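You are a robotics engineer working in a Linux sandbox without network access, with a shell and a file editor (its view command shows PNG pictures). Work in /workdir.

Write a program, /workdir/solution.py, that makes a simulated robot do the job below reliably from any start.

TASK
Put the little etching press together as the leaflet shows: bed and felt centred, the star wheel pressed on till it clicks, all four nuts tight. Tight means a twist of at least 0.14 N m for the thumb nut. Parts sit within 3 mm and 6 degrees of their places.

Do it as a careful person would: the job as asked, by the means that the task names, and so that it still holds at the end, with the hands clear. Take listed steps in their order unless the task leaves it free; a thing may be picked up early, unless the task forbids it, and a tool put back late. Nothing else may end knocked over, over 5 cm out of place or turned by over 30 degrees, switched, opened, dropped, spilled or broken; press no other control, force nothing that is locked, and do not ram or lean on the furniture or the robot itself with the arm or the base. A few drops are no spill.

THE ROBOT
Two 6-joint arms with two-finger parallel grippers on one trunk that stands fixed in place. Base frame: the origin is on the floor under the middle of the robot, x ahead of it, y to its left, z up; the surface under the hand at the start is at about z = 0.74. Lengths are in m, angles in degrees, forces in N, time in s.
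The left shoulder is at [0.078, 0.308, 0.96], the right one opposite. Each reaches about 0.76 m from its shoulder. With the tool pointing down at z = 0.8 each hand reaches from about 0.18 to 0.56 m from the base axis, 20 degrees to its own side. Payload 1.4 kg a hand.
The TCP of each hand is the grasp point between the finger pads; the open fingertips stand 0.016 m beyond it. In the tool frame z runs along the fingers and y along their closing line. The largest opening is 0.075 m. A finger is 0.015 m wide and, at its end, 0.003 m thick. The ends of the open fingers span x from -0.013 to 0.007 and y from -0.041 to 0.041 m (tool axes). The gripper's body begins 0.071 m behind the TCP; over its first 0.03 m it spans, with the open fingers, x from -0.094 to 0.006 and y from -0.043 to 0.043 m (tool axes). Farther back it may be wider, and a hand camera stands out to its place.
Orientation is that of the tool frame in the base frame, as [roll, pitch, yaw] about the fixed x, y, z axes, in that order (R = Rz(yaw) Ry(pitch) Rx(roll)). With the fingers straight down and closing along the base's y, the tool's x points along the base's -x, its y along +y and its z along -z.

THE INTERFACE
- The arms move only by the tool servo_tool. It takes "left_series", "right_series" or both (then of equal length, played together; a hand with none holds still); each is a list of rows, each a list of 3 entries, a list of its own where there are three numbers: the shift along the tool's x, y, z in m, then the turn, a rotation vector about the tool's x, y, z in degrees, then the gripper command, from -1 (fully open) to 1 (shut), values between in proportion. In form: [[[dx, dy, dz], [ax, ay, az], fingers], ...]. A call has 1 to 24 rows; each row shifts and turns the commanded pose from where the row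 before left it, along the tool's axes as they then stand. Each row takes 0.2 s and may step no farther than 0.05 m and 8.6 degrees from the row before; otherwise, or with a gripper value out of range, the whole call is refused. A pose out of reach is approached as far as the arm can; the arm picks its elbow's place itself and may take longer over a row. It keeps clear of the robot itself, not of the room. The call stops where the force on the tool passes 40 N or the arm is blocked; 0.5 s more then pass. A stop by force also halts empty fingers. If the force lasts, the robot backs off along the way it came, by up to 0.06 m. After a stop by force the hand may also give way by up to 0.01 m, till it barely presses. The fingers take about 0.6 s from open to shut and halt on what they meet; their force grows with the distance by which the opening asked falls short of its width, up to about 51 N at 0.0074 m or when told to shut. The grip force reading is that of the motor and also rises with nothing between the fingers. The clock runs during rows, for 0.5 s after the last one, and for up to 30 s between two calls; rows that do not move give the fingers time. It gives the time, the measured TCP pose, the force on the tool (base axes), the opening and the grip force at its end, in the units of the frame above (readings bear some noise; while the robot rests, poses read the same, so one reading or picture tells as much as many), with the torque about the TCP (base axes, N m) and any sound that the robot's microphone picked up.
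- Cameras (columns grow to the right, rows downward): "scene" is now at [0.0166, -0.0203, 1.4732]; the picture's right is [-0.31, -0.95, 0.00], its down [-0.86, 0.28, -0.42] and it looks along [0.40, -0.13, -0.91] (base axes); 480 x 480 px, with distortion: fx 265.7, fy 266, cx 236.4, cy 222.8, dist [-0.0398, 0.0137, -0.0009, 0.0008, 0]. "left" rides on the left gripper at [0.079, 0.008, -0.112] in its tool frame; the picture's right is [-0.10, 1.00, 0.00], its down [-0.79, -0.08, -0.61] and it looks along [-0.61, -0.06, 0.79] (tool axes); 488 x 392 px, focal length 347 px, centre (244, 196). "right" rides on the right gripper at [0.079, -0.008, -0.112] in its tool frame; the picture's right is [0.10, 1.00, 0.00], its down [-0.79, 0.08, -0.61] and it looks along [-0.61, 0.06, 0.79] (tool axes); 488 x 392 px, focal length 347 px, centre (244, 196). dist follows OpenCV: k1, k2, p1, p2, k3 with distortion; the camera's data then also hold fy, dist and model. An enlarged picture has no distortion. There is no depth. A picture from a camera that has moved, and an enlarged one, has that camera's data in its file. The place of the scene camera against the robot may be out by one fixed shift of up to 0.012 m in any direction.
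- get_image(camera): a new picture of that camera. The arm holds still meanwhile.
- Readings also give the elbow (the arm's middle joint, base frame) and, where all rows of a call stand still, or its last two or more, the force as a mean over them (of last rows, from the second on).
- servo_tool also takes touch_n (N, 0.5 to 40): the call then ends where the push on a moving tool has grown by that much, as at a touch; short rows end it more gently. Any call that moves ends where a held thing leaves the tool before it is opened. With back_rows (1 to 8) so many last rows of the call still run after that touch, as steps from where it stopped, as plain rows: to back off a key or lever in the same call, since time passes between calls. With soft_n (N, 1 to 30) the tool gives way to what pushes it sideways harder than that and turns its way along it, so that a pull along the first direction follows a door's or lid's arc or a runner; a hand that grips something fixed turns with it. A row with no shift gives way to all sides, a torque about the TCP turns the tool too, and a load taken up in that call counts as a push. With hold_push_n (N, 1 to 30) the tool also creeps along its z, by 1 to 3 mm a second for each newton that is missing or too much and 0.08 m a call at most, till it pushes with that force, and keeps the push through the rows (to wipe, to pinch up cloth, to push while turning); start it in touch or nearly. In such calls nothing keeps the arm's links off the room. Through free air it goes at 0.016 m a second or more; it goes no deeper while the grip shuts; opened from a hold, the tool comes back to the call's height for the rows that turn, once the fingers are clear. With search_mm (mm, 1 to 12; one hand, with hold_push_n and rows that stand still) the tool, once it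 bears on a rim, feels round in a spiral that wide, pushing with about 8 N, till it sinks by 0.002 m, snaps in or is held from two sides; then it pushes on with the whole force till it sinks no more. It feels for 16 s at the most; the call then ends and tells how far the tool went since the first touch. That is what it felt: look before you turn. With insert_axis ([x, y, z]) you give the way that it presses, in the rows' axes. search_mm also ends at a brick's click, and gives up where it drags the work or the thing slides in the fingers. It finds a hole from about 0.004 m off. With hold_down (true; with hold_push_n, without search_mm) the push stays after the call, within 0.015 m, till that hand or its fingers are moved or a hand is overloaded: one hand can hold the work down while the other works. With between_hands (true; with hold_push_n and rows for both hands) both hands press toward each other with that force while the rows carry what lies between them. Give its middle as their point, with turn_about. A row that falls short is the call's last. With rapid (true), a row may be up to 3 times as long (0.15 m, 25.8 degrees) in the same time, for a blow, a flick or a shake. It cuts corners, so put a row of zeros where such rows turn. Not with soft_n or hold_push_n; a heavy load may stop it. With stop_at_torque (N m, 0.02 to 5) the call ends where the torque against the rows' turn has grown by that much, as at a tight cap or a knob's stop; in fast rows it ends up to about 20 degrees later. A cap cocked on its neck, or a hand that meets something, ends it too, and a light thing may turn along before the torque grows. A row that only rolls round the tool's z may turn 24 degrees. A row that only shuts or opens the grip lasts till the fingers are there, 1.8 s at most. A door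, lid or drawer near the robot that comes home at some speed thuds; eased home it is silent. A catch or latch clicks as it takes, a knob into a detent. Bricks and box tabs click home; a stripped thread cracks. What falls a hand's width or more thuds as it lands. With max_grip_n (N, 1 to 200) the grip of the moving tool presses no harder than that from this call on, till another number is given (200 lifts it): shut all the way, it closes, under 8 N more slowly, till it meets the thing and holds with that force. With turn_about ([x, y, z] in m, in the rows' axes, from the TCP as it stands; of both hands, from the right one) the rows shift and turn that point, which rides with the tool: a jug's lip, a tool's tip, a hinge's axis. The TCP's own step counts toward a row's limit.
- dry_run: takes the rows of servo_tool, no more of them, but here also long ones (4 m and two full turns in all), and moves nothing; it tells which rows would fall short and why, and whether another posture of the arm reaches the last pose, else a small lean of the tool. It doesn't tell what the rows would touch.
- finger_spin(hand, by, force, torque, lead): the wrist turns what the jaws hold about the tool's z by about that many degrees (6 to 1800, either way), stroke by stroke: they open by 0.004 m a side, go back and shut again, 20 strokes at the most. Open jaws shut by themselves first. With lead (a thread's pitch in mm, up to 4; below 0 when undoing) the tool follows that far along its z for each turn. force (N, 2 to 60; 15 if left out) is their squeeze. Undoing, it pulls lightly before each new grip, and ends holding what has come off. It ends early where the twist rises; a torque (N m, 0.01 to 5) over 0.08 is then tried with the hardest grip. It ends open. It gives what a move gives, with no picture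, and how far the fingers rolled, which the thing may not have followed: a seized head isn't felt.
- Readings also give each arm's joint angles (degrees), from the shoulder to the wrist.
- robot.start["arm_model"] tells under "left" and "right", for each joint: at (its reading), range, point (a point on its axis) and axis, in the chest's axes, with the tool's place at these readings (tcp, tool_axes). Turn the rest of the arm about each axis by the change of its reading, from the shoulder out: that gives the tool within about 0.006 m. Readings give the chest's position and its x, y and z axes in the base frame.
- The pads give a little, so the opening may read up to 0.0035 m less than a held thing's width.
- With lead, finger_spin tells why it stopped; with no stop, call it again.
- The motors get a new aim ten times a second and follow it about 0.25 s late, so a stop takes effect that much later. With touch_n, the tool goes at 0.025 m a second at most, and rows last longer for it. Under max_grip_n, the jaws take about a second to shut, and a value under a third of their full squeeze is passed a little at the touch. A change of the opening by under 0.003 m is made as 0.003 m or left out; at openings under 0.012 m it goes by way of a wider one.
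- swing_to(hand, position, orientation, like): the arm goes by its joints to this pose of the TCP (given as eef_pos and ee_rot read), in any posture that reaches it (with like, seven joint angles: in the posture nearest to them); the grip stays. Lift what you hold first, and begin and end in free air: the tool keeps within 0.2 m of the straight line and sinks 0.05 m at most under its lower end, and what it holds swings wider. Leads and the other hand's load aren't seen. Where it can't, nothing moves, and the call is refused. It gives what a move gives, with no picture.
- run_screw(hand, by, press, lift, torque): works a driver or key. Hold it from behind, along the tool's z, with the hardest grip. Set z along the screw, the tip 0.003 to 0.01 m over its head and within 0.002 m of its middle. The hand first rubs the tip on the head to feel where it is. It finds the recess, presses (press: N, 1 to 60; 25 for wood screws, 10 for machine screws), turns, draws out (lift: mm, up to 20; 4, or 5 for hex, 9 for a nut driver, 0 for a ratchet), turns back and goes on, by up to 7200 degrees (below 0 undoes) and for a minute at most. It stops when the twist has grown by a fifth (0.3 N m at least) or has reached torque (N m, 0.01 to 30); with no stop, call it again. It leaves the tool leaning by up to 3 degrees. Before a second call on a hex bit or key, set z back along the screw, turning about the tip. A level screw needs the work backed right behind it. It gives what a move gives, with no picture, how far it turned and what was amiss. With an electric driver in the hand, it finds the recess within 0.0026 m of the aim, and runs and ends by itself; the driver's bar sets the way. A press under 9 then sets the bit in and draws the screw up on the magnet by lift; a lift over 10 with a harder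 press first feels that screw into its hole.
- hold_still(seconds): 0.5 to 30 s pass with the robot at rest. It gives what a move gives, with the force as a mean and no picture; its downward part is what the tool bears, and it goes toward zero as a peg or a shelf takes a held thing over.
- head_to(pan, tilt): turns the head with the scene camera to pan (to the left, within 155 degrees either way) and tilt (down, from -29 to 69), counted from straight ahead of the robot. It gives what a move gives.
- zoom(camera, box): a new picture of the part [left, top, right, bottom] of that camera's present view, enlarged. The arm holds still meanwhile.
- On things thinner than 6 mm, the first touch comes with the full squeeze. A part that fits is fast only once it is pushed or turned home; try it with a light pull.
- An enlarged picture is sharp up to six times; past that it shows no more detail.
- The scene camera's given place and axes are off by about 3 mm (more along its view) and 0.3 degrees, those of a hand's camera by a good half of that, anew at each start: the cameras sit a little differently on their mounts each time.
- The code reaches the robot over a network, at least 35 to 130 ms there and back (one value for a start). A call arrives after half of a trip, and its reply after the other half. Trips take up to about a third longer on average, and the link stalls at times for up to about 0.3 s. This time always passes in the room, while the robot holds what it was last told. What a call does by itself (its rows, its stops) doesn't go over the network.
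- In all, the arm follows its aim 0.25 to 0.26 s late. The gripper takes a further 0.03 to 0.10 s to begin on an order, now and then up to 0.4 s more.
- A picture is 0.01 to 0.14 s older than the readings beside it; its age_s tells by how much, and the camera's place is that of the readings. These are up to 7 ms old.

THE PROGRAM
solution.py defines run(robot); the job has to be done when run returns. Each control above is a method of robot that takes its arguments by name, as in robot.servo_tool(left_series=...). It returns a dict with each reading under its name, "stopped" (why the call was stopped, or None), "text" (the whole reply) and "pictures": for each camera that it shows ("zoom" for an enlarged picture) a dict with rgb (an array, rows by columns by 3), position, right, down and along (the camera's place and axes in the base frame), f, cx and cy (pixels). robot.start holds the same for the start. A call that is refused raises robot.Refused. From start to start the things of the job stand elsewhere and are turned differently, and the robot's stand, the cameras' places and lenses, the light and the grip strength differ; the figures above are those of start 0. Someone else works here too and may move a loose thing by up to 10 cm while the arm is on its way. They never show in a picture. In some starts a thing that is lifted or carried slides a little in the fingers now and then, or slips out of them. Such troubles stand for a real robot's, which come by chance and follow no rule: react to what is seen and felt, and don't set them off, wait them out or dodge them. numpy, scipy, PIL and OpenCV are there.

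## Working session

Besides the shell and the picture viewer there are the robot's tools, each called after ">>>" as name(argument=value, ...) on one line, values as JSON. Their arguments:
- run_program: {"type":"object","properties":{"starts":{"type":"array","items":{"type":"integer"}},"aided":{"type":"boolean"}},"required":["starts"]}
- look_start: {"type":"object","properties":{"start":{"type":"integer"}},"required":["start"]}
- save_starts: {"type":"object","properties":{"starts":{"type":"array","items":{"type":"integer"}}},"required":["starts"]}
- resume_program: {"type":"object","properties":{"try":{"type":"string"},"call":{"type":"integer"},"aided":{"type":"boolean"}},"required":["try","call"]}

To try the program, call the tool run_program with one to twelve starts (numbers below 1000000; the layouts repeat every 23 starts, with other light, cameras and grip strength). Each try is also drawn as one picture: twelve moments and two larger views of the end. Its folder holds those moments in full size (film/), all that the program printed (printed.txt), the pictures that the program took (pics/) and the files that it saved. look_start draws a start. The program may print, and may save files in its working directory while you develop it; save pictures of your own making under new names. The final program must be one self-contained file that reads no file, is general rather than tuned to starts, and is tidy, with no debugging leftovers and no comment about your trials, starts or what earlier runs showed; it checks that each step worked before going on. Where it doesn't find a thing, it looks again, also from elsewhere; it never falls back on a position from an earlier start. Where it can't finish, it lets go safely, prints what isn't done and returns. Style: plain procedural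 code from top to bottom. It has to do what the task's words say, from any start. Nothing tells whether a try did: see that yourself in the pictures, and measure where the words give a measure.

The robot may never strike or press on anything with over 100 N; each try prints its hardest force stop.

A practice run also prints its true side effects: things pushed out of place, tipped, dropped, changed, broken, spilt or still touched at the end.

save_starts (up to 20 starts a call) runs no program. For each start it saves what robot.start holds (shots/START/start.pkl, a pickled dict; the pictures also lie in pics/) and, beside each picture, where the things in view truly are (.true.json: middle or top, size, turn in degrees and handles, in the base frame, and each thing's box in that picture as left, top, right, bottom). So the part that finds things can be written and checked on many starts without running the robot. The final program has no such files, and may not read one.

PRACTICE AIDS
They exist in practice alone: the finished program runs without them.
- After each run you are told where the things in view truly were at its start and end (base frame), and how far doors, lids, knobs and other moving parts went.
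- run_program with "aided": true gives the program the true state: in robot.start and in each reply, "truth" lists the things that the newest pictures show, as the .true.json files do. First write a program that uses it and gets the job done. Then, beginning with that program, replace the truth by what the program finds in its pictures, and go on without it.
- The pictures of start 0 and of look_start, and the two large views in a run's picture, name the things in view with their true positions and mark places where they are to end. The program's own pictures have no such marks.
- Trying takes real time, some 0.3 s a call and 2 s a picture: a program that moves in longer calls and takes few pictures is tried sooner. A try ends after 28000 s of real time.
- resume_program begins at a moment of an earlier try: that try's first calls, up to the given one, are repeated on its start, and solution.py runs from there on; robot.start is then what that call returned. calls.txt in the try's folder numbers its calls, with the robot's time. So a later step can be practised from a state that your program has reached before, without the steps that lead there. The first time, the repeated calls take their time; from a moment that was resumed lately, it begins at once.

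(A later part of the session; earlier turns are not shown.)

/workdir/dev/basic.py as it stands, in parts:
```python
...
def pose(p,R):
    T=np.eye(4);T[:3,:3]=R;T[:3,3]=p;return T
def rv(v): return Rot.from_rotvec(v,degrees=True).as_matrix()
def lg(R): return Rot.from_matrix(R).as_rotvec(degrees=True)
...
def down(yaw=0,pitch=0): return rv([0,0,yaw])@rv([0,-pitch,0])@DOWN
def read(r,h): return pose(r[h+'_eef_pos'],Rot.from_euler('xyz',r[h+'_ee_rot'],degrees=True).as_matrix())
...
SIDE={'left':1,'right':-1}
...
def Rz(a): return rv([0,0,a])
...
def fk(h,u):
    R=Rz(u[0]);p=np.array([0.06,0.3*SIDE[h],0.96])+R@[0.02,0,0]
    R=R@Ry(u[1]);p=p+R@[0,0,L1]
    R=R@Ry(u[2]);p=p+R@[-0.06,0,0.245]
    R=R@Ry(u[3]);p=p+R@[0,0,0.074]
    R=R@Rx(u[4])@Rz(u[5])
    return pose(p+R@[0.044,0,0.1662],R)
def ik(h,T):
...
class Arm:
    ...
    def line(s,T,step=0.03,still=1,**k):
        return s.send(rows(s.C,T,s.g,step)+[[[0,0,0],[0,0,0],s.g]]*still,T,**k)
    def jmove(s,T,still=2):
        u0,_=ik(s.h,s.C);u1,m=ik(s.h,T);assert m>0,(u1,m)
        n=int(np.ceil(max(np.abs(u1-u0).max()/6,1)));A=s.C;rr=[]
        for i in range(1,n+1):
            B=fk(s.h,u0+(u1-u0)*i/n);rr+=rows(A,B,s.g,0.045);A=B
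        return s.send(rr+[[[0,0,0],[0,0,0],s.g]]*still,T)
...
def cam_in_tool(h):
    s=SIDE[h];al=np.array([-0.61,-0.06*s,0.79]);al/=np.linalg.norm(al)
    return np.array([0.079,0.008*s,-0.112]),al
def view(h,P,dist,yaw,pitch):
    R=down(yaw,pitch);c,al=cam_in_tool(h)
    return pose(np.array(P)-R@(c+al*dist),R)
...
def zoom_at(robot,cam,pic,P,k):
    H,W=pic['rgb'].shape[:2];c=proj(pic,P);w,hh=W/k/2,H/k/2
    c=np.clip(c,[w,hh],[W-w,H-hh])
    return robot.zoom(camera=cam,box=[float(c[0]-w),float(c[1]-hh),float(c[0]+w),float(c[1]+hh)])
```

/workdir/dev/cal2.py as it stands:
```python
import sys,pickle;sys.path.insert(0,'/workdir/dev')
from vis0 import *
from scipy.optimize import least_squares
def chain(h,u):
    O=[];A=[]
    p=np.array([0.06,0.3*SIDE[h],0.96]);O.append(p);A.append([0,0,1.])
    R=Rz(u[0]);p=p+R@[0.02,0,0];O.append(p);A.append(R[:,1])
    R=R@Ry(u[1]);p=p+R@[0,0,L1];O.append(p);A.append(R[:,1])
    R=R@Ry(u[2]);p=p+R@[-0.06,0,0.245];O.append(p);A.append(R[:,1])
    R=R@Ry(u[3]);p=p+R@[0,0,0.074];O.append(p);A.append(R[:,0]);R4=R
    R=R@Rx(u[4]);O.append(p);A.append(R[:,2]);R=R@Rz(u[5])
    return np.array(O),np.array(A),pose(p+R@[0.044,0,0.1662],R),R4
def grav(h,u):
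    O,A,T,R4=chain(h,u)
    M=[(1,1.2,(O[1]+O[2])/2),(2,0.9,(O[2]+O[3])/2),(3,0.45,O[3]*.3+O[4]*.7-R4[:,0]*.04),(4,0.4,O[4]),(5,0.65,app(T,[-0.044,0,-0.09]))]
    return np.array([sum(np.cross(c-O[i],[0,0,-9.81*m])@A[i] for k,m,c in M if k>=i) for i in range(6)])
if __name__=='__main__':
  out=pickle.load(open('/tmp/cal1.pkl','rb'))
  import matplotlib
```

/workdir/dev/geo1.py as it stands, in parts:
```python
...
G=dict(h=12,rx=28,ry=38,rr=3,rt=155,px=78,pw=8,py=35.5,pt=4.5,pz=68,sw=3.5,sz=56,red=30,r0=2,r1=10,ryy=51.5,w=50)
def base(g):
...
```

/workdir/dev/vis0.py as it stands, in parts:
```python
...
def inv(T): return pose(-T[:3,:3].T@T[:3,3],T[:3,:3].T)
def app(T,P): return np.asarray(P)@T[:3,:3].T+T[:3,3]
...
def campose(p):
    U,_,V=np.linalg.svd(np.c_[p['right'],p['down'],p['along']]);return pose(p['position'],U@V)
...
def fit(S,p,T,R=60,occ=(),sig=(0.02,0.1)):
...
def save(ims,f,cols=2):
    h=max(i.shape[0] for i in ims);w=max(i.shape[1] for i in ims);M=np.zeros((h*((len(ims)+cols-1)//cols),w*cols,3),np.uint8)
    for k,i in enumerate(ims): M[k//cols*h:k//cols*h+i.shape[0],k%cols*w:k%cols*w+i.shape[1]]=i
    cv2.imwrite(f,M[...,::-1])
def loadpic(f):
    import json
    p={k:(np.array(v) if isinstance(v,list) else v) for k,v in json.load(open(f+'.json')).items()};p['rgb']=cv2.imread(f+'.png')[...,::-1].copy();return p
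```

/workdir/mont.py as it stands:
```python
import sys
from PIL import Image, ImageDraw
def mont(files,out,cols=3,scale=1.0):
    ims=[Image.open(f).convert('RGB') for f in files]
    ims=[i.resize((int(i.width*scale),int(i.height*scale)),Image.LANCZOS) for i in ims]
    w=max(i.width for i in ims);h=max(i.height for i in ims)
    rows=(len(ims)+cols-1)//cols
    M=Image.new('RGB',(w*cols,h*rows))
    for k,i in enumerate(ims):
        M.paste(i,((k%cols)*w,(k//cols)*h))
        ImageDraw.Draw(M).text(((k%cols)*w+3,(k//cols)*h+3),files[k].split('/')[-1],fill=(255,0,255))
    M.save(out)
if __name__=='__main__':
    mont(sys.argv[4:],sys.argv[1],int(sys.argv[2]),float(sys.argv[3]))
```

View /tmp/a.png

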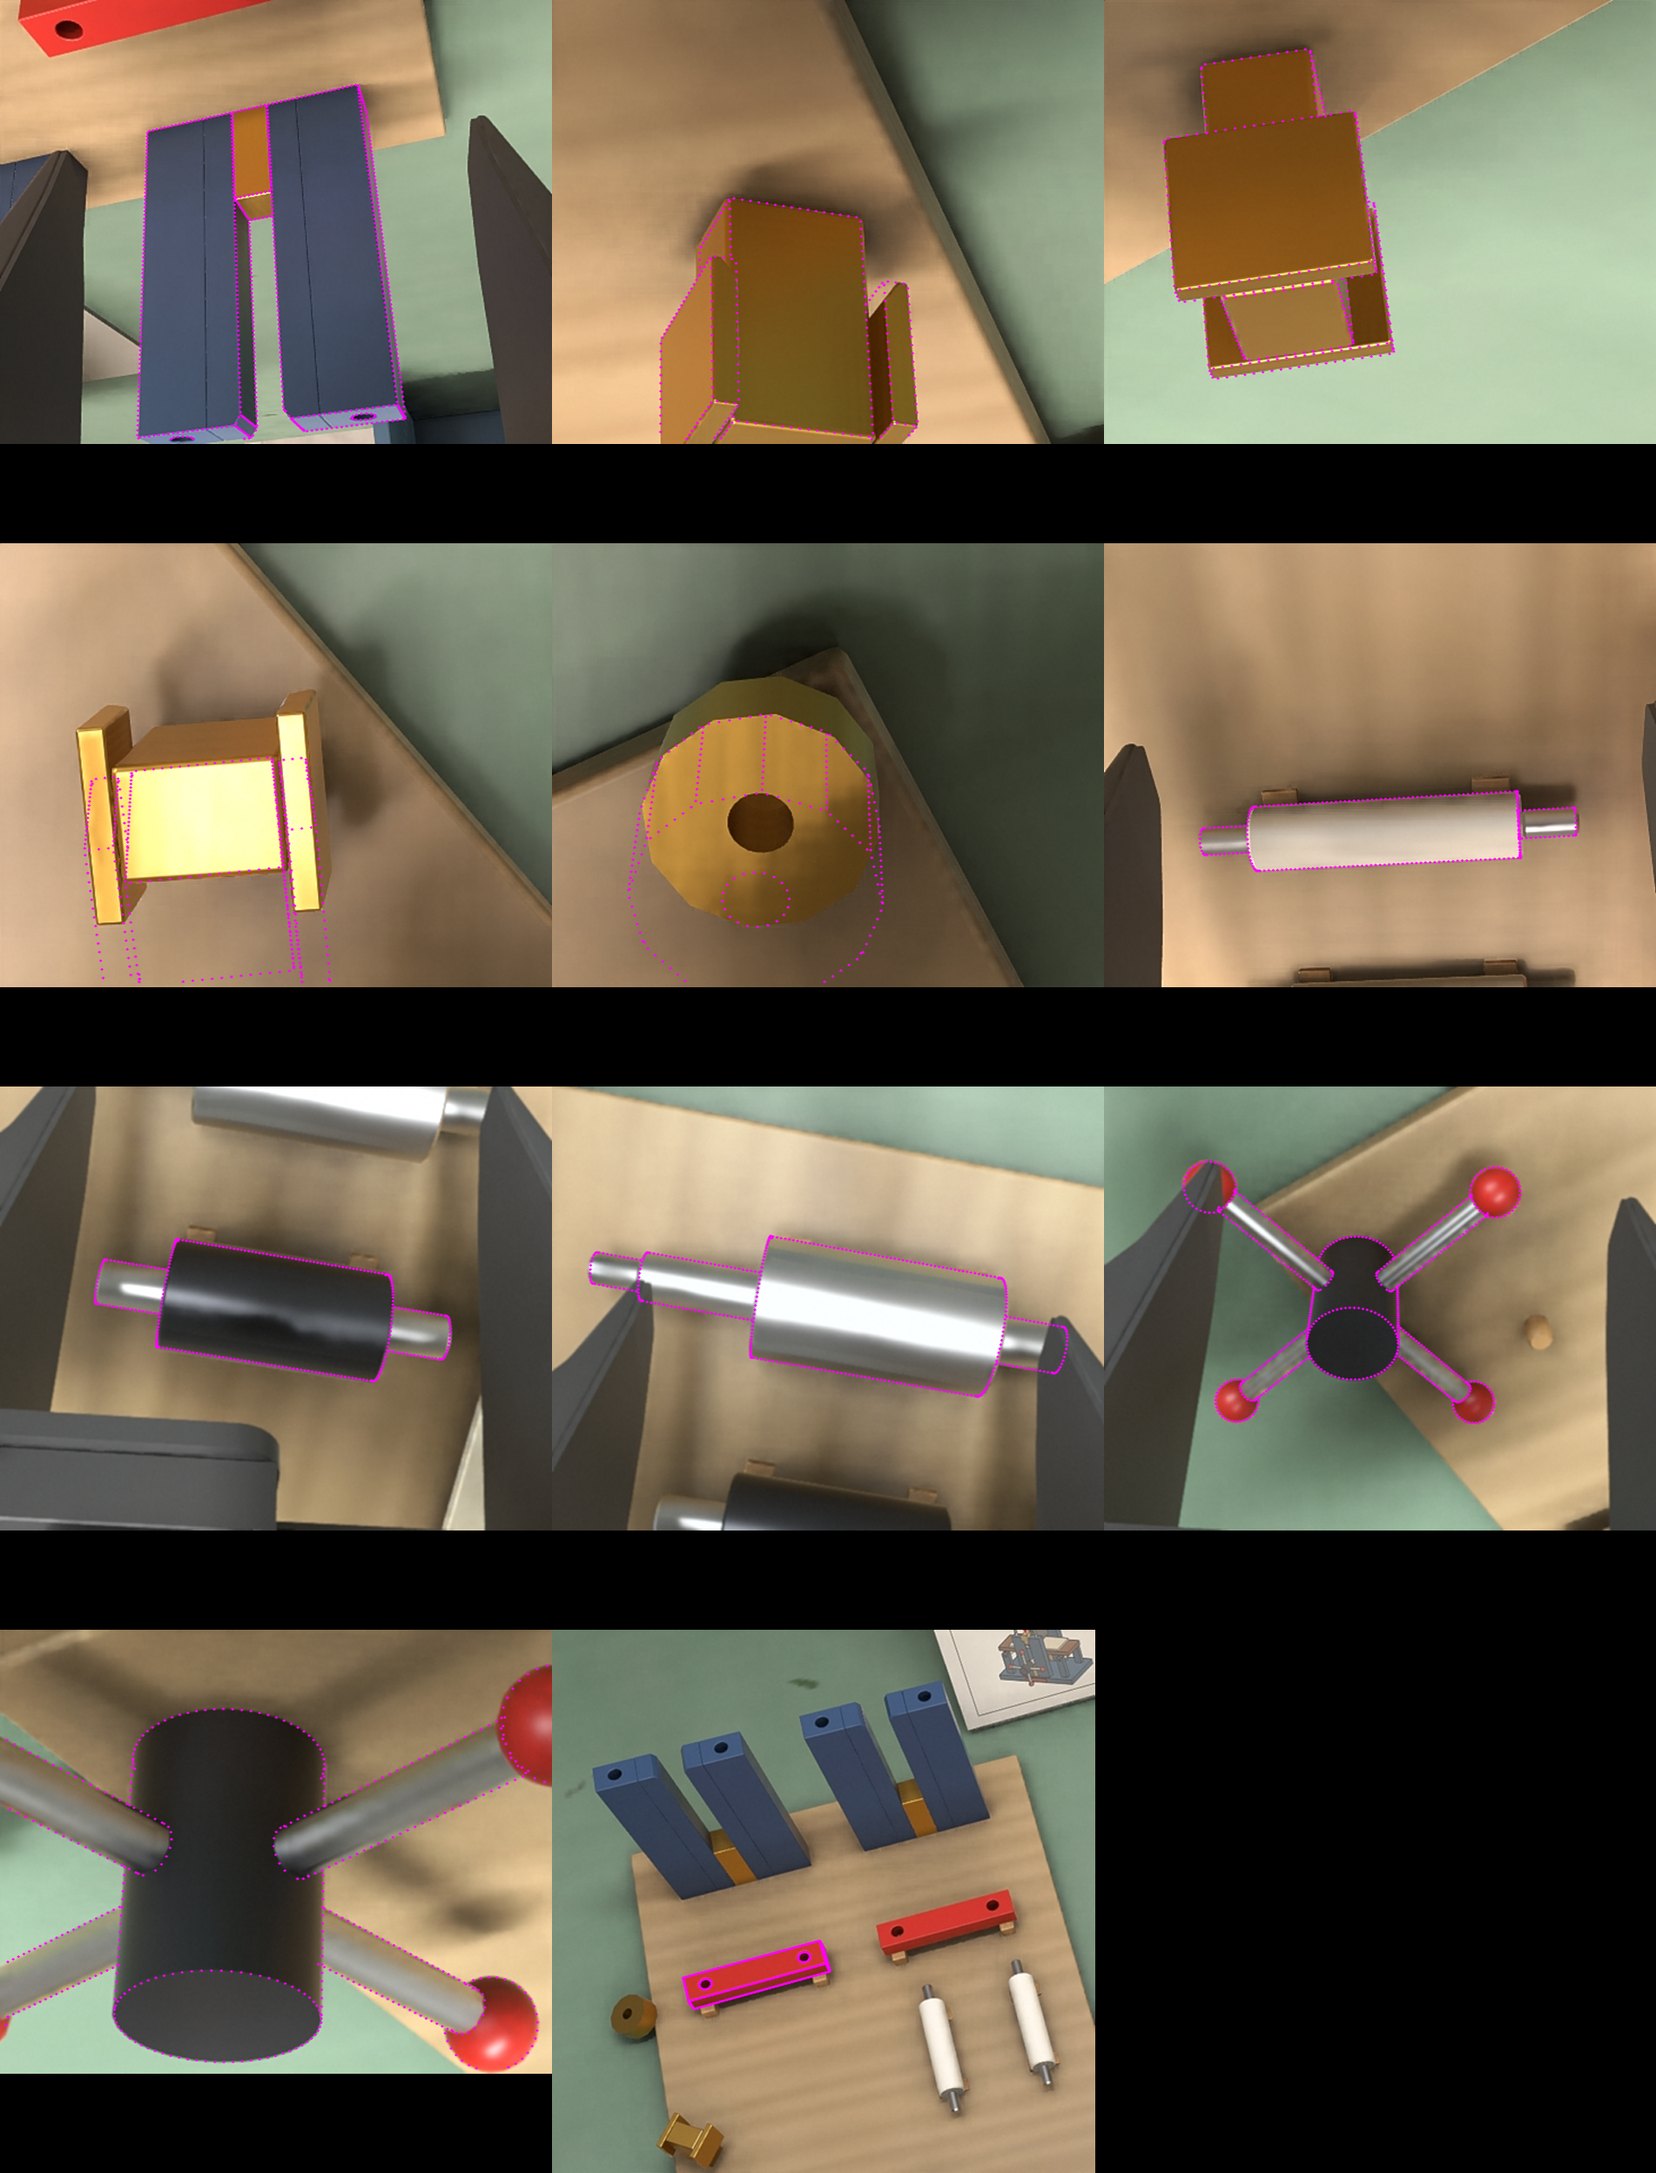

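```bash
cd /workdir; cat > dev/cal4.py <<'E'
import sys;sys.path.insert(0,'/workdir/dev')
from cal2 import *
out=pickle.load(open('/tmp/cal1.pkl','rb'))
for s in out:
  for h in ('right','left'):
    D=[d for d in out[s] if d['h']==h]
    U=np.array([ik(h,d['Tr'])[0] for d in D]);C=np.array([ik(h,d['C'])[0] for d in D]);mv=C-np.array([d['u0'] for d in D]);e=U-C
    print(s,h,' | '.join(f"{np.median(e[mv[:,j]>3,j]):.2f} {np.median(e[mv[:,j]<-3,j]):.2f} s{np.std(e[mv[:,j]>3,j]):.2f}" for j in range(6)))
ims=[]
for h in ('left','right'):
    A=np.median([cv2.imread(f'shots/{s}/pics/000_{h}.png')[...,::-1] for s in range(20)],0).astype(np.uint8)
    A=cv2.resize(np.clip(A*1.6,0,255).astype(np.uint8),None,fx=2,fy=2,interpolation=cv2.INTER_CUBIC);ims.append(A)
save(ims,'/tmp/a.png')
E
OMP_NUM_THREADS=1 python3 dev/cal4.py; python3 - <<'E'
import json
for s in range(20):
    for t in json.load(open(f'/workdir/shots/{s}/pics/000_scene.true.json'))['things']:
        if t['name'] in('pressure block','bridge bar','thumb nut','star wheel') and t['tilt']>0: print(s,t['name'],t['centre'],t['tilt'],t['yaw'],t['foot_top_z'])
E
```

```text
0 right -0.17 -0.08 s0.23 | -0.08 0.19 s0.19 | 0.10 0.17 s0.26 | -0.70 0.22 s0.26 | -0.51 0.64 s0.14 | -0.72 0.48 s0.27
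0 left -0.01 -0.01 s0.16 | -0.27 0.13 s0.25 | 0.19 0.17 s0.31 | -0.51 0.57 s0.32 | -0.49 0.66 s0.20 | -0.73 0.50 s0.20
7 right -0.11 -0.12 s0.16 | -0.40 0.08 s0.22 | -0.09 0.49 s0.25 | -0.61 0.55 s0.22 | -0.57 0.56 s0.19 | -0.66 0.42 s0.24
7 left -0.14 0.04 s0.11 | -0.32 0.25 s0.48 | -0.17 0.12 s0.43 | -0.51 0.56 s0.52 | -0.43 0.47 s0.15 | -0.45 0.62 s0.18
11 right -0.01 0.08 s0.10 | -0.16 0.34 s0.33 | 0.01 0.00 s0.27 | -0.74 0.34 s1.25 | -0.56 0.65 s0.15 | -0.56 0.66 s0.15
11 left -0.07 -0.03 s0.12 | -0.57 -0.02 s0.30 | 0.16 0.38 s0.20 | -0.55 0.70 s0.36 | -0.56 0.45 s0.12 | -0.58 0.54 s0.16
3 pressure block [0.36, 0.406, 0.751] 90 -105.0 [0.74, 0.763]
3 thumb nut [0.484, 0.494, 0.751] 47 176.0 [0.735, 0.766]
3 thumb nut [0.38, 0.492, 0.752] 90 -126.0 [0.735, 0.769]
6 thumb nut [0.482, 0.344, 0.75] 44 70.0 [0.735, 0.765]
6 thumb nut [0.532, 0.344, 0.749] 20 -46.0 [0.737, 0.761]
7 pressure block [0.305, 0.07, 0.75] 90 173.0 [0.74, 0.76]
9 thumb nut [0.383, 0.24, 0.751] 50 -161.0 [0.735, 0.766]
10 bridge bar [0.549, 0.301, 0.757] 90 -113.0 [0.749, 0.765]
11 bridge bar [0.568, 0.359, 0.757] 90 -150.0 [0.749, 0.765]
11 thumb nut [0.381, 0.41, 0.749] 21 162.0 [0.737, 0.761]
12 bridge bar [0.284, 0.159, 0.753] 12 -177.0 [0.74, 0.766]
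14 bridge bar [0.574, 0.294, 0.761] 16 -150.0 [0.749, 0.773]
16 bridge bar [0.606, 0.331, 0.758] 34 -85.0 [0.749, 0.766]
16 thumb nut [0.426, 0.339, 0.752] 90 -84.0 [0.735, 0.769]
16 thumb nut [0.431, 0.224, 0.749] 20 11.0 [0.738, 0.76]
```

View /tmp/a.png

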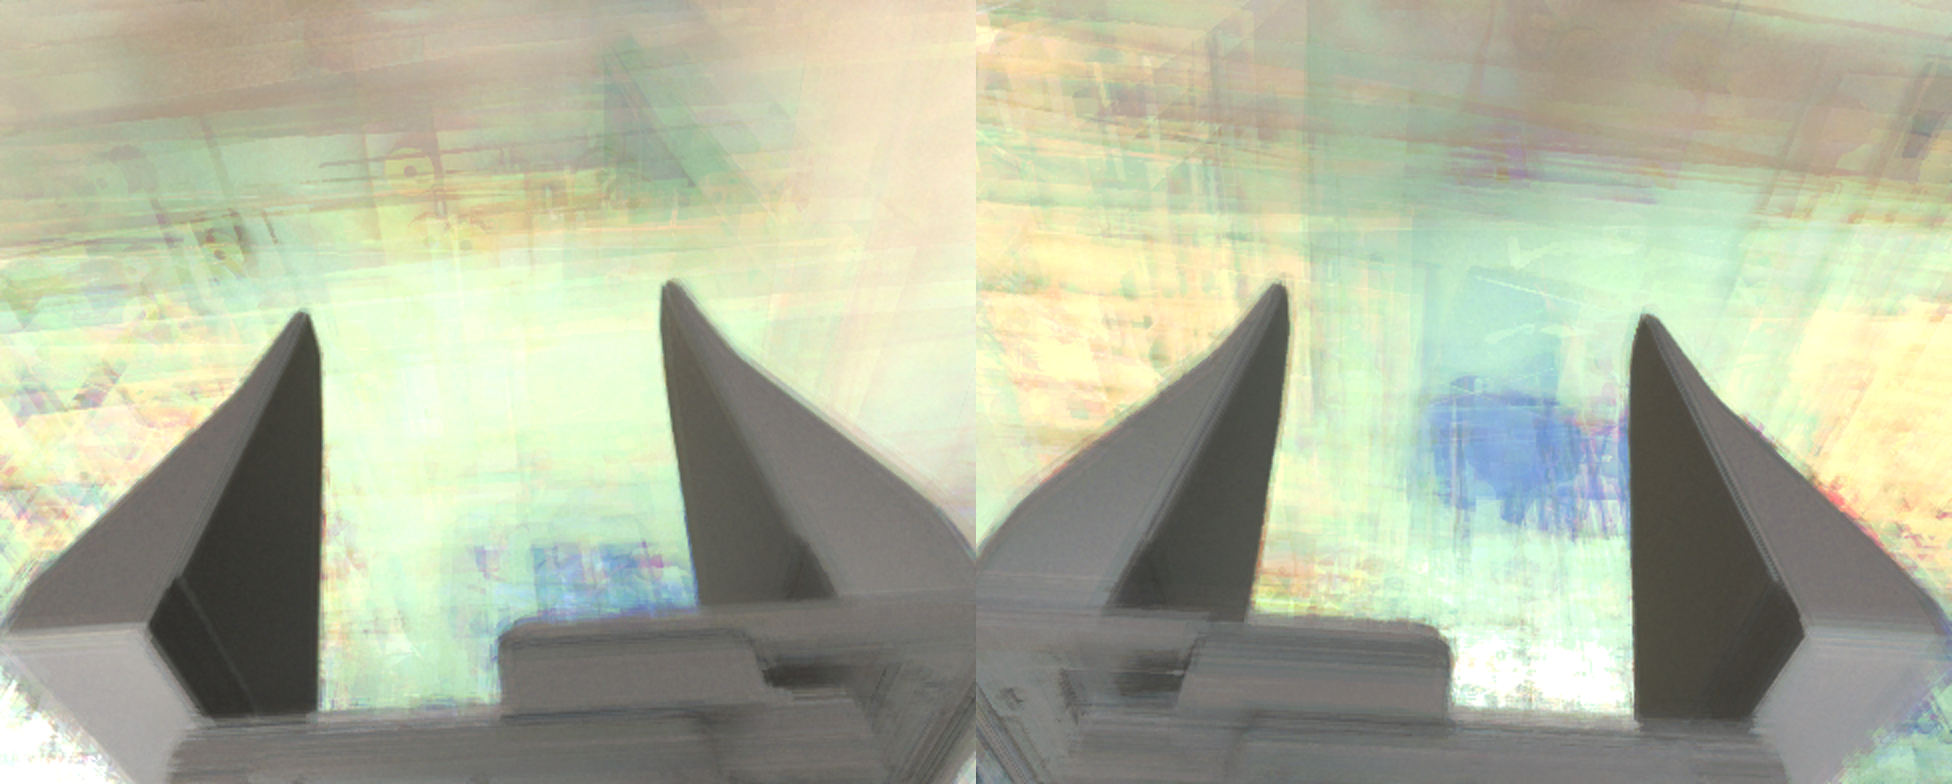

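```bash
cd /workdir; cat > dev/t.py <<'E'
import sys,pickle;sys.path.insert(0,'/workdir/dev')
from vis0 import *
for h in ('left','right'):
    Xs=[]
    for s in range(20):
        d=pickle.load(open(f'shots/{s}/start.pkl','rb'));X=inv(read(d,h))@campose(d['pictures'][h]);Xs.append(np.r_[X[:3,3]*1000,lg(X[:3,:3])])
    print(h,np.mean(Xs,0),np.std(Xs,0))
    if h=='left': m=np.mean(Xs,0);XL=pose(m[:3]/1000,rv(m[3:]))
def bp(uv,ax,val):
    d=XL[:3,:3]@[(uv[0]/2-244)/347.2,(uv[1]/2-196)/347.2,1];o=XL[:3,3];return ((o+d*(val-o[ax])/d[ax])*1000).round(1).tolist()
print('far',[bp(u,1,-.0375) for u in [(303,311),(312,325),(319,352),(322,400),(322,500),(320,600),(318,712)]])
print('far',[bp(u,1,.0375) for u in [(671,280),(662,292),(660,320),(668,400),(690,550),(698,603)]])
print('near',[bp(u,1,-.0375) for u in [(297,322),(240,450),(178,577),(147,622)]],[bp(u,1,.0375) for u in [(678,290),(740,420),(807,543)]])
print('outer',[bp(u,0,.005) for u in [(290,325),(250,372),(225,398),(100,520),(30,590),(0,630)]],[bp(u,0,.005) for u in [(690,295),(735,355),(800,400),(900,475),(945,515)]])
print('body',[bp(u,2,-.071) for u in [(505,625),(970,590),(200,718),(497,712)]])
# side views from the scene camera
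for n,uvs,ax,val in ((241,[(172,470),(180,492),(215,390),(243,320),(250,265),(255,215),(288,208),(340,447),(365,447),(385,432),(330,215),(385,210),(390,255),(460,240),(490,355),(385,385),(480,590),(520,602),(535,565),(497,542),(447,372)],1,None),(244,[(983,405),(1035,562),(1080,283),(1105,280),(1125,295),(1180,583),(1208,577),(1228,515),(1145,567),(1100,562),(1060,330)],0,None)):
    p=loadpic(f'runs/006_start0/pics/{n}_zoom');C=campose(p)
    C=pose(C[:3,3]+[0.0014,-0.0003,0.0073],rv([.49,.54,.04])@C[:3,:3])
    u={241:[22.5796,9.9013,126.3331,-35.5044,-63.2853,42.4671],244:[27.9761,-2.1387,137.8929,-36.6746,-57.9686,-45.6411]}[n]
    T=inv(fk('right',np.array(u)+[-.65,1.3,-1.4,2.6,-.2,-.48]))@C;print(n,T[:3,3])
    out=[]
    for uv in uvs:
        x=uv[0]-(816 if n==244 else 0);d=T[:3,:3]@[(x/1.7-p['cx'])/p['f'],(uv[1]/1.7-p['cy'])/p['f'],1];o=T[:3,3]
        v=(np.sign(o[1])*0.04 if len(out)<11 else 0) if n==241 else 0
        out.append(((o+d*(v-o[ax])/d[ax])*1000).round().astype(int).tolist())
    print(out)
E
python3 dev/t.py
```

```text
left [  79.0193    7.7453 -112.0204  -28.4221  -31.3465   91.7743] [0.3646 0.3217 0.1661 0.0758 0.084  0.0484]
right [  78.9644   -7.7272 -111.8009  -30.5637  -27.6968   81.1015] [0.409  0.5452 0.2168 0.0661 0.0785 0.049 ]
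far [[8.7, -37.5, 11.5], [3.5, -37.5, 14.3], [-3.1, -37.5, 13.7], [-11.1, -37.5, 6.8], [-24.4, -37.5, -10.3], [-35.8, -37.5, -27.0], [-47.5, -37.5, -44.0]]
far [[8.8, 37.5, 11.1], [2.0, 37.5, 18.3], [-5.2, 37.5, 18.5], [-17.9, 37.5, 6.2], [-35.4, 37.5, -20.6], [-40.8, 37.5, -29.4]]
near [[9.2, -37.5, 6.5], [10.4, -37.5, -32.6], [12.2, -37.5, -57.8], [14.2, -37.5, -65.6]] [[9.9, 37.5, 5.0], [11.6, 37.5, -35.6], [14.6, 37.5, -60.6]]
outer [[5.0, -41.5, 12.6], [5.0, -45.6, -3.7], [5.0, -48.2, -11.5], [5.0, -58.9, -40.2], [5.0, -63.3, -52.7], [5.0, -64.0, -58.9]] [[5.0, 41.5, 11.0], [5.0, 44.5, -10.7], [5.0, 51.0, -24.3], [5.0, 58.5, -42.2], [5.0, 60.7, -49.8]]
body [[17.7, 3.5, -71.0], [19.1, 48.3, -71.0], [2.7, -33.7, -71.0], [0.6, 1.1, -71.0]]
241 [ 0.0146  0.5673 -0.0889]
[[0, 40, 13], [10, 40, 12], [-28, 40, -16], [-53, 40, -36], [-74, 40, -46], [-92, 40, -54], [-92, 40, -68], [10, 40, -62], [13, 40, -72], [9, 40, -83], [-84, 40, -84], [-88, 0, -109], [-68, 0, -106], [-67, 0, -139], [-13, 0, -140], [-13, 0, -88], [93, 0, -107], [104, 0, -124], [89, 0, -136], [73, 0, -121], [-11, 0, -118]]
244 [-0.5678  0.0128 -0.0912]
[[0, -31, 13], [0, 46, 12], [0, -72, -47], [0, -70, -59], [0, -62, -66], [0, 74, -53], [0, 75, -67], [0, 49, -85], [0, 62, -39], [0, 54, -18], [0, -54, -32]]
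```

```bash
cd /workdir; cat > solution.py <<'E'
import sys,os,time,pickle
sys.path.insert(0,'/workdir/dev')
from basic import *
def run(robot):
    L,R=Arm(robot,'left'),Arm(robot,'right')
    tr=[t for t in robot.start['truth'] if t['name']=='press base'][0]
    B=np.array(tr['centre']);B[2]=0.79
    log=[]
    park={'left':pose([0.2,0.5,1.0],down(40,10)),'right':pose([0.2,-0.5,1.0],down(-40,10))}
    L.jmove(park['left']);R.jmove(park['right'])
    A=L if B[1]>0 else R
    az=np.degrees(np.arctan2(B[1]-0.3*SIDE[A.h],B[0]-0.06))
    Rm=down(az,5)@Rz(20)
    c,al=cam_in_tool(A.h);al=rv([0,10,0])@al
    T=pose(B-Rm@(c+al*0.29),Rm);A.jmove(T);u0=ik(A.h,T)[0];print(u0,T[:3,3])
    for j in range(6):
        st=0.12 if j<3 else 0.3
        for k in [3,6,5,4,3,2,1,0,-1,-2,-3,-2,-1,0,1,2,3,4,0]:
            u=u0.copy();u[j]+=k*st
            r=A.line(fk(A.h,u),still=1)
            q=robot.get_image(camera=A.h);log.append((A.h,r,q,dict(u=u,j=j,k=k)))
    pic=q['pictures'][A.h]
    pickle.dump((tr,log),open('log.pkl','wb'))
    Rb=Rz(tr['yaw']);O=np.r_[B[:2],0.74]
    for P in ([.028,.038,.15],[-.028,-.038,.15],[.028,-.038,.15],[-.028,.038,.15]):
        P=O+Rb@P;T=view(A.h,P,0.17,az,35);T[2,3]+=0.03
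        if ik(A.h,T)[1]>0:
            A.jmove(T);pic=robot.get_image(camera=A.h)['pictures'][A.h];zoom_at(robot,A.h,pic,P,3)
E
```

```text
(no output)
```

>>> run_program(starts=[19,5], aided=true)

```text
start 19: the program ran to its end; ended at 156 s after 243 calls; force stops 0; side effects: none; picture: runs/007_start19/film.png
truly, at the start (base frame, m): press base middle [0.513, 0.097, 0.817], turned -103.0 degrees; side cheek middle [0.655, 0.42, 0.805], turned -90.0 degrees; pressure block middle [0.524, 0.472, 0.763], turned 38.0 degrees; bridge bar middle [0.575, 0.42, 0.762], turned -90.0 degrees; guide roller middle [0.5, 0.33, 0.756], turned -90.0 degrees; side cheek middle [0.655, 0.31, 0.805], turned -90.0 degrees; pressure block middle [0.47, 0.411, 0.763], turned 118.0 degrees; bridge bar middle [0.575, 0.31, 0.762], turned -90.0 degrees; guide roller middle [0.5, 0.278, 0.756], turned -90.0 degrees; long drive roller middle [0.451, -0.076, 0.764], turned -89.0 degrees; black top roller middle [0.463, -0.137, 0.764], turned -89.0 degrees; press bed middle [0.636, -0.153, 0.762], turned -89.0 degrees; press felt middle [0.554, -0.184, 0.759], turned -89.0 degrees; star wheel middle [0.434, -0.242, 0.765], turned 26.0 degrees; thumb nut middle [0.446, 0.467, 0.756], turned -85.0 degrees; thumb nut middle [0.395, 0.393, 0.756], turned -120.0 degrees
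truly, at the end (base frame, m): press base middle [0.513, 0.097, 0.817], turned -103.0 degrees; side cheek middle [0.655, 0.42, 0.805], turned -90.0 degrees; bridge bar middle [0.575, 0.42, 0.762], turned -90.0 degrees; guide roller middle [0.5, 0.33, 0.756], turned -90.0 degrees; side cheek middle [0.655, 0.31, 0.805], turned -90.0 degrees; pressure block middle [0.47, 0.411, 0.763], turned 118.0 degrees; bridge bar middle [0.575, 0.31, 0.762], turned -90.0 degrees; guide roller middle [0.5, 0.278, 0.756], turned -90.0 degrees; long drive roller middle [0.451, -0.076, 0.764], turned -89.0 degrees; black top roller middle [0.463, -0.137, 0.764], turned -89.0 degrees; press bed middle [0.636, -0.153, 0.762], turned -89.0 degrees; press felt middle [0.554, -0.184, 0.759], turned -89.0 degrees; star wheel middle [0.434, -0.242, 0.765], turned 26.0 degrees; thumb nut middle [0.395, 0.393, 0.756], turned -120.0 degrees; thumb nut middle [0.415, 0.284, 0.756], turned 7.0 degrees; thumb nut middle [0.401, 0.066, 0.747], turned 50.0 degrees
[-22.5571  44.3111  54.0957  76.5951   0.1378  21.5752] [0.4684 0.1474 0.9296]

start 5: the program ran to its end; ended at 133 s after 243 calls; force stops 0; side effects: none; picture: runs/007_start5/film.png
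truly, at the start (base frame, m): press base middle [0.474, -0.121, 0.817], turned 30.0 degrees; side cheek middle [0.555, 0.22, 0.805], turned -90.0 degrees; pressure block middle [0.395, 0.25, 0.763], turned -90.0 degrees; bridge bar middle [0.475, 0.22, 0.762], turned -90.0 degrees; guide roller middle [0.4, 0.13, 0.756], turned -90.0 degrees; side cheek middle [0.555, 0.11, 0.805], turned -90.0 degrees; pressure block middle [0.282, 0.232, 0.754], turned -176.0 degrees; bridge bar middle [0.475, 0.11, 0.762], turned -90.0 degrees; guide roller middle [0.4, 0.078, 0.756], turned -90.0 degrees; long drive roller middle [0.365, -0.275, 0.764], turned -90.0 degrees; black top roller middle [0.377, -0.337, 0.764], turned -90.0 degrees; press bed middle [0.549, -0.354, 0.762], turned -90.0 degrees; press felt middle [0.467, -0.385, 0.759], turned -90.0 degrees; star wheel middle [0.357, -0.425, 0.765], turned -45.0 degrees; thumb nut middle [0.411, 0.168, 0.756], turned -72.0 degrees; thumb nut middle [0.345, 0.204, 0.756], turned 159.0 degrees
truly, at the end (base frame, m): press base middle [0.474, -0.121, 0.817], turned 30.0 degrees; side cheek middle [0.555, 0.22, 0.805], turned -90.0 degrees; pressure block middle [0.395, 0.25, 0.763], turned -90.0 degrees; bridge bar middle [0.475, 0.22, 0.762], turned -90.0 degrees; guide roller middle [0.4, 0.13, 0.756], turned -90.0 degrees; side cheek middle [0.555, 0.11, 0.805], turned -90.0 degrees; pressure block middle [0.282, 0.232, 0.754], turned -176.0 degrees; bridge bar middle [0.475, 0.11, 0.762], turned -90.0 degrees; guide roller middle [0.4, 0.078, 0.756], turned -90.0 degrees; long drive roller middle [0.365, -0.275, 0.764], turned -90.0 degrees; black top roller middle [0.377, -0.337, 0.764], turned -90.0 degrees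; press bed middle [0.549, -0.354, 0.762], turned -90.0 degrees; press felt middle [0.467, -0.385, 0.759], turned -90.0 degrees; star wheel middle [0.357, -0.425, 0.765], turned -45.0 degrees; thumb nut middle [0.411, 0.168, 0.756], turned -72.0 degrees; thumb nut middle [0.345, 0.204, 0.756], turned 159.0 degrees
[22.6945 29.9889 77.5847 67.4267 -0.0599 19.3151] [ 0.4079 -0.1386  0.929 ]
```

```bash
cd /workdir; cat > dev/cal5.py <<'E'
import sys;sys.path.insert(0,'/workdir/dev')
from cal2 import *
from geo1 import *
G.update(h=12.3,rr=2.6,rt=153.5,pw=8.5,py=35,pt=4.6,pz=68.2,sz=58,w=50.2)
S=base(G)
np.set_printoptions(precision=2)
for s in (19,5):
    tr,log=pickle.load(open(f'runs/007_start{s}/log.pkl','rb'))
    Rb=Rz(tr['yaw']);TB=pose(np.r_[tr['centre'][:2],0.74]+Rb@[0,0.001,0],Rb);T=None;rec=[]
    for h,r,q,x in log:
        p=q['pictures'][h]
        if T is None: T,f=fit(S,p,inv(campose(p))@TB,50);C0=campose(p)
        T,f=fit(S,p,inv(campose(p))@C0@T,0);C0=campose(p)
        X=pose([0.079,0.0077*SIDE[h],-0.112],rv([-28.42,-31.35,91.77] if h=='left' else [-30.56,-27.70,81.1]))
        rec.append((x['j'],x['u'],ik(h,campose(p)@inv(X))[0],TB@inv(T)@inv(X),ik(h,read(r,h))[0]))
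    for j in range(6):
        Rr=[r for r in rec if r[0]==j];u0=Rr[-1][1];O,A,_,_=chain(h,u0);c=np.array(tr['centre'])
        Jq=np.array([np.r_[np.cross(a,c-o)*17.45/.2,a/.1] for o,a in zip(O,A)]).T
        tv=[]
        for r in Rr:
            G_=r[3]@inv(Rr[0][3]);y=np.r_[(app(G_,c)-c)*1000/.2,lg(G_[:3,:3])/.1]-Jq@(r[2]-Rr[0][2]);tv.append(y@Jq[:,j]/(Jq[:,j]@Jq[:,j]))
        print(s,h,'joint',j);print('  cmd ',np.array([r[1][j]-u0[j] for r in Rr]));print('  read',np.array([r[2][j]-u0[j] for r in Rr]));print('  t-r ',np.array(tv))
E
OMP_NUM_THREADS=1 python3 dev/cal5.py; python3 mont.py /tmp/a.png 4 0.9 runs/007_start*/pics/*zoom.png
```

```text
19 left joint 0
  cmd  [ 0.36  0.72  0.6   0.48  0.36  0.24  0.12  0.   -0.12 -0.24 -0.36 -0.24 -0.12  0.    0.12  0.24  0.36  0.48  0.  ]
  read [ 0.19  0.56  0.51  0.38  0.38  0.2   0.11 -0.   -0.08 -0.1  -0.16 -0.14 -0.01 -0.01  0.11  0.14  0.16  0.27  0.07]
  t-r  [ 0.   -0.03  0.02  0.16  0.16  0.35  0.36  0.33  0.33  0.37  0.38  0.35  0.21  0.21  0.08  0.01 -0.01 -0.01  0.23]
19 left joint 1
  cmd  [ 0.36  0.72  0.6   0.48  0.36  0.24  0.12  0.   -0.12 -0.24 -0.36 -0.24 -0.12  0.    0.12  0.24  0.36  0.48  0.  ]
  read [0.36 0.55 0.58 0.56 0.51 0.58 0.57 0.53 0.5  0.28 0.26 0.17 0.06 0.08 0.07 0.09 0.13 0.35 0.5 ]
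  t-r  [-0.   -0.04 -0.04 -0.05  0.03 -0.    0.02  0.09  0.12  0.15  0.14  0.14  0.12  0.04  0.04  0.03 -0.03 -0.05 -0.01]
19 left joint 2
  cmd  [ 0.36  0.72  0.6   0.48  0.36  0.24  0.12  0.   -0.12 -0.24 -0.36 -0.24 -0.12  0.    0.12  0.24  0.36  0.48  0.  ]
  read [ 0.01  0.24  0.15  0.4   0.26 -0.19 -0.66 -0.62 -0.63 -1.   -1.57 -1.53 -0.77 -0.14 -0.13  0.24  0.79  0.38 -0.45]
  t-r  [ 0.   -0.07 -0.07  0.01 -0.03 -0.15 -0.15 -0.01 -0.01 -0.07 -0.08 -0.07  0.01  0.02  0.02  0.04  0.02 -0.02 -0.12]
19 left joint 3
  cmd  [ 0.9  1.8  1.5  1.2  0.9  0.6  0.3  0.  -0.3 -0.6 -0.9 -0.6 -0.3  0.   0.3  0.6  0.9  1.2  0. ]
  read [ 0.68  1.61  1.55  1.77  1.69  1.08  0.83  0.78 -0.   -0.06 -0.07 -0.44 -0.43 -0.28  0.48  0.52  0.55  0.74  0.38]
  t-r  [-0.   -0.11 -0.07 -0.11  0.03  0.1   0.04  0.03  0.15  0.08  0.1   0.15  0.03  0.04 -0.06  0.04  0.07  0.02  0.07]
19 left joint 4
  cmd  [ 0.9  1.8  1.5  1.2  0.9  0.6  0.3  0.  -0.3 -0.6 -0.9 -0.6 -0.3  0.   0.3  0.6  0.9  1.2  0. ]
  read [ 0.74  1.29  1.31  1.17  1.18  0.88  0.87  0.62  0.34  0.05 -0.43 -0.43 -0.38 -0.28 -0.28  0.23  0.24  1.02  0.57]
  t-r  [ 0.   -0.28 -0.11 -0.09  0.1  -0.02  0.14  0.15  0.13  0.29  0.12 -0.1  -0.12 -0.12 -0.2  -0.08 -0.24  0.04  0.11]
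19 left joint 5
  cmd  [ 0.9  1.8  1.5  1.2  0.9  0.6  0.3  0.  -0.3 -0.6 -0.9 -0.6 -0.3  0.   0.3  0.6  0.9  1.2  0. ]
  read [ 0.23  1.29  1.3   1.22  1.18  1.18  0.8   0.8   0.27 -0.12 -0.47 -0.46 -0.41 -0.33 -0.33  0.14  0.15  0.63  0.53]
  t-r  [-0.    0.1   0.09  0.02  0.11  0.1   0.13  0.22  0.06  0.08  0.16  0.13  0.06  0.07  0.07  0.13  0.13  0.15  0.26]
5 right joint 0
  cmd  [ 0.36  0.72  0.6   0.48  0.36  0.24  0.12  0.   -0.12 -0.24 -0.36 -0.24 -0.12  0.    0.12  0.24  0.36  0.48  0.  ]
  read [ 0.53  0.83  0.82  0.71  0.54  0.54  0.4   0.3   0.16 -0.05 -0.21 -0.07  0.05  0.05  0.22  0.28  0.36  0.54  0.09]
  t-r  [ 0.   -0.07 -0.01  0.09  0.26  0.26  0.32  0.29  0.29  0.24  0.29  0.16  0.02  0.03 -0.02 -0.03 -0.02 -0.02  0.24]
5 right joint 1
  cmd  [ 0.36  0.72  0.6   0.48  0.36  0.24  0.12  0.   -0.12 -0.24 -0.36 -0.24 -0.12  0.    0.12  0.24  0.36  0.48  0.  ]
  read [ 0.2   0.54  0.53  0.56  0.52  0.52  0.39  0.39  0.32  0.25 -0.08 -0.06 -0.14 -0.12 -0.03 -0.01  0.25  0.25  0.24]
  t-r  [0.   0.08 0.1  0.11 0.08 0.04 0.19 0.18 0.14 0.2  0.17 0.15 0.16 0.12 0.06 0.06 0.04 0.08 0.17]
5 right joint 2
  cmd  [ 0.36  0.72  0.6   0.48  0.36  0.24  0.12  0.   -0.12 -0.24 -0.36 -0.24 -0.12  0.    0.12  0.24  0.36  0.48  0.  ]
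  read [ 0.49  1.02  0.68  0.65  0.19  0.28 -0.14 -0.11 -0.11 -0.47 -0.54 -0.41 -0.15  0.25  0.23  0.19  0.46  0.66 -0.27]
  t-r  [ 0.    0.   -0.03 -0.04 -0.02 -0.03 -0.05 -0.04 -0.02 -0.16 -0.04 -0.04 -0.06  0.04  0.05  0.02  0.   -0.13 -0.02]
5 right joint 3
  cmd  [ 0.9  1.8  1.5  1.2  0.9  0.6  0.3  0.  -0.3 -0.6 -0.9 -0.6 -0.3  0.   0.3  0.6  0.9  1.2  0. ]
  read [ 0.31  1.03  1.18  1.1   1.16  1.16  0.87  0.73 -0.21 -0.24 -0.53 -0.62 -0.5  -0.34 -0.38  0.19  0.19  0.73  0.45]
  t-r  [0.   0.07 0.14 0.15 0.15 0.16 0.15 0.13 0.1  0.15 0.15 0.16 0.11 0.1  0.06 0.1  0.14 0.11 0.17]
5 right joint 4
  cmd  [ 0.9  1.8  1.5  1.2  0.9  0.6  0.3  0.  -0.3 -0.6 -0.9 -0.6 -0.3  0.   0.3  0.6  0.9  1.2  0. ]
  read [ 0.32  1.06  1.09  1.12  0.95  0.92  0.5   0.45  0.16 -0.13 -0.4  -0.41 -0.33 -0.33 -0.24 -0.18  0.54  0.55  0.24]
  t-r  [-0.   -0.15 -0.13  0.09 -0.03  0.07  0.04  0.08  0.13  0.05  0.12 -0.08 -0.05 -0.1  -0.16 -0.21  0.05 -0.06  0.09]
5 right joint 5
  cmd  [ 0.9  1.8  1.5  1.2  0.9  0.6  0.3  0.  -0.3 -0.6 -0.9 -0.6 -0.3  0.   0.3  0.6  0.9  1.2  0. ]
  read [ 0.67  1.34  1.35  1.32  1.22  1.21  0.72  0.7   0.32  0.31 -0.23 -0.24 -0.19 -0.09 -0.09  0.02  0.63  0.65  0.52]
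  t-r  [-0.    0.04  0.05 -0.01 -0.01  0.01 -0.06 -0.1   0.18  0.17  0.14  0.09  0.05 -0.25 -0.18 -0.16 -0.22 -0.27  0.  ]
```

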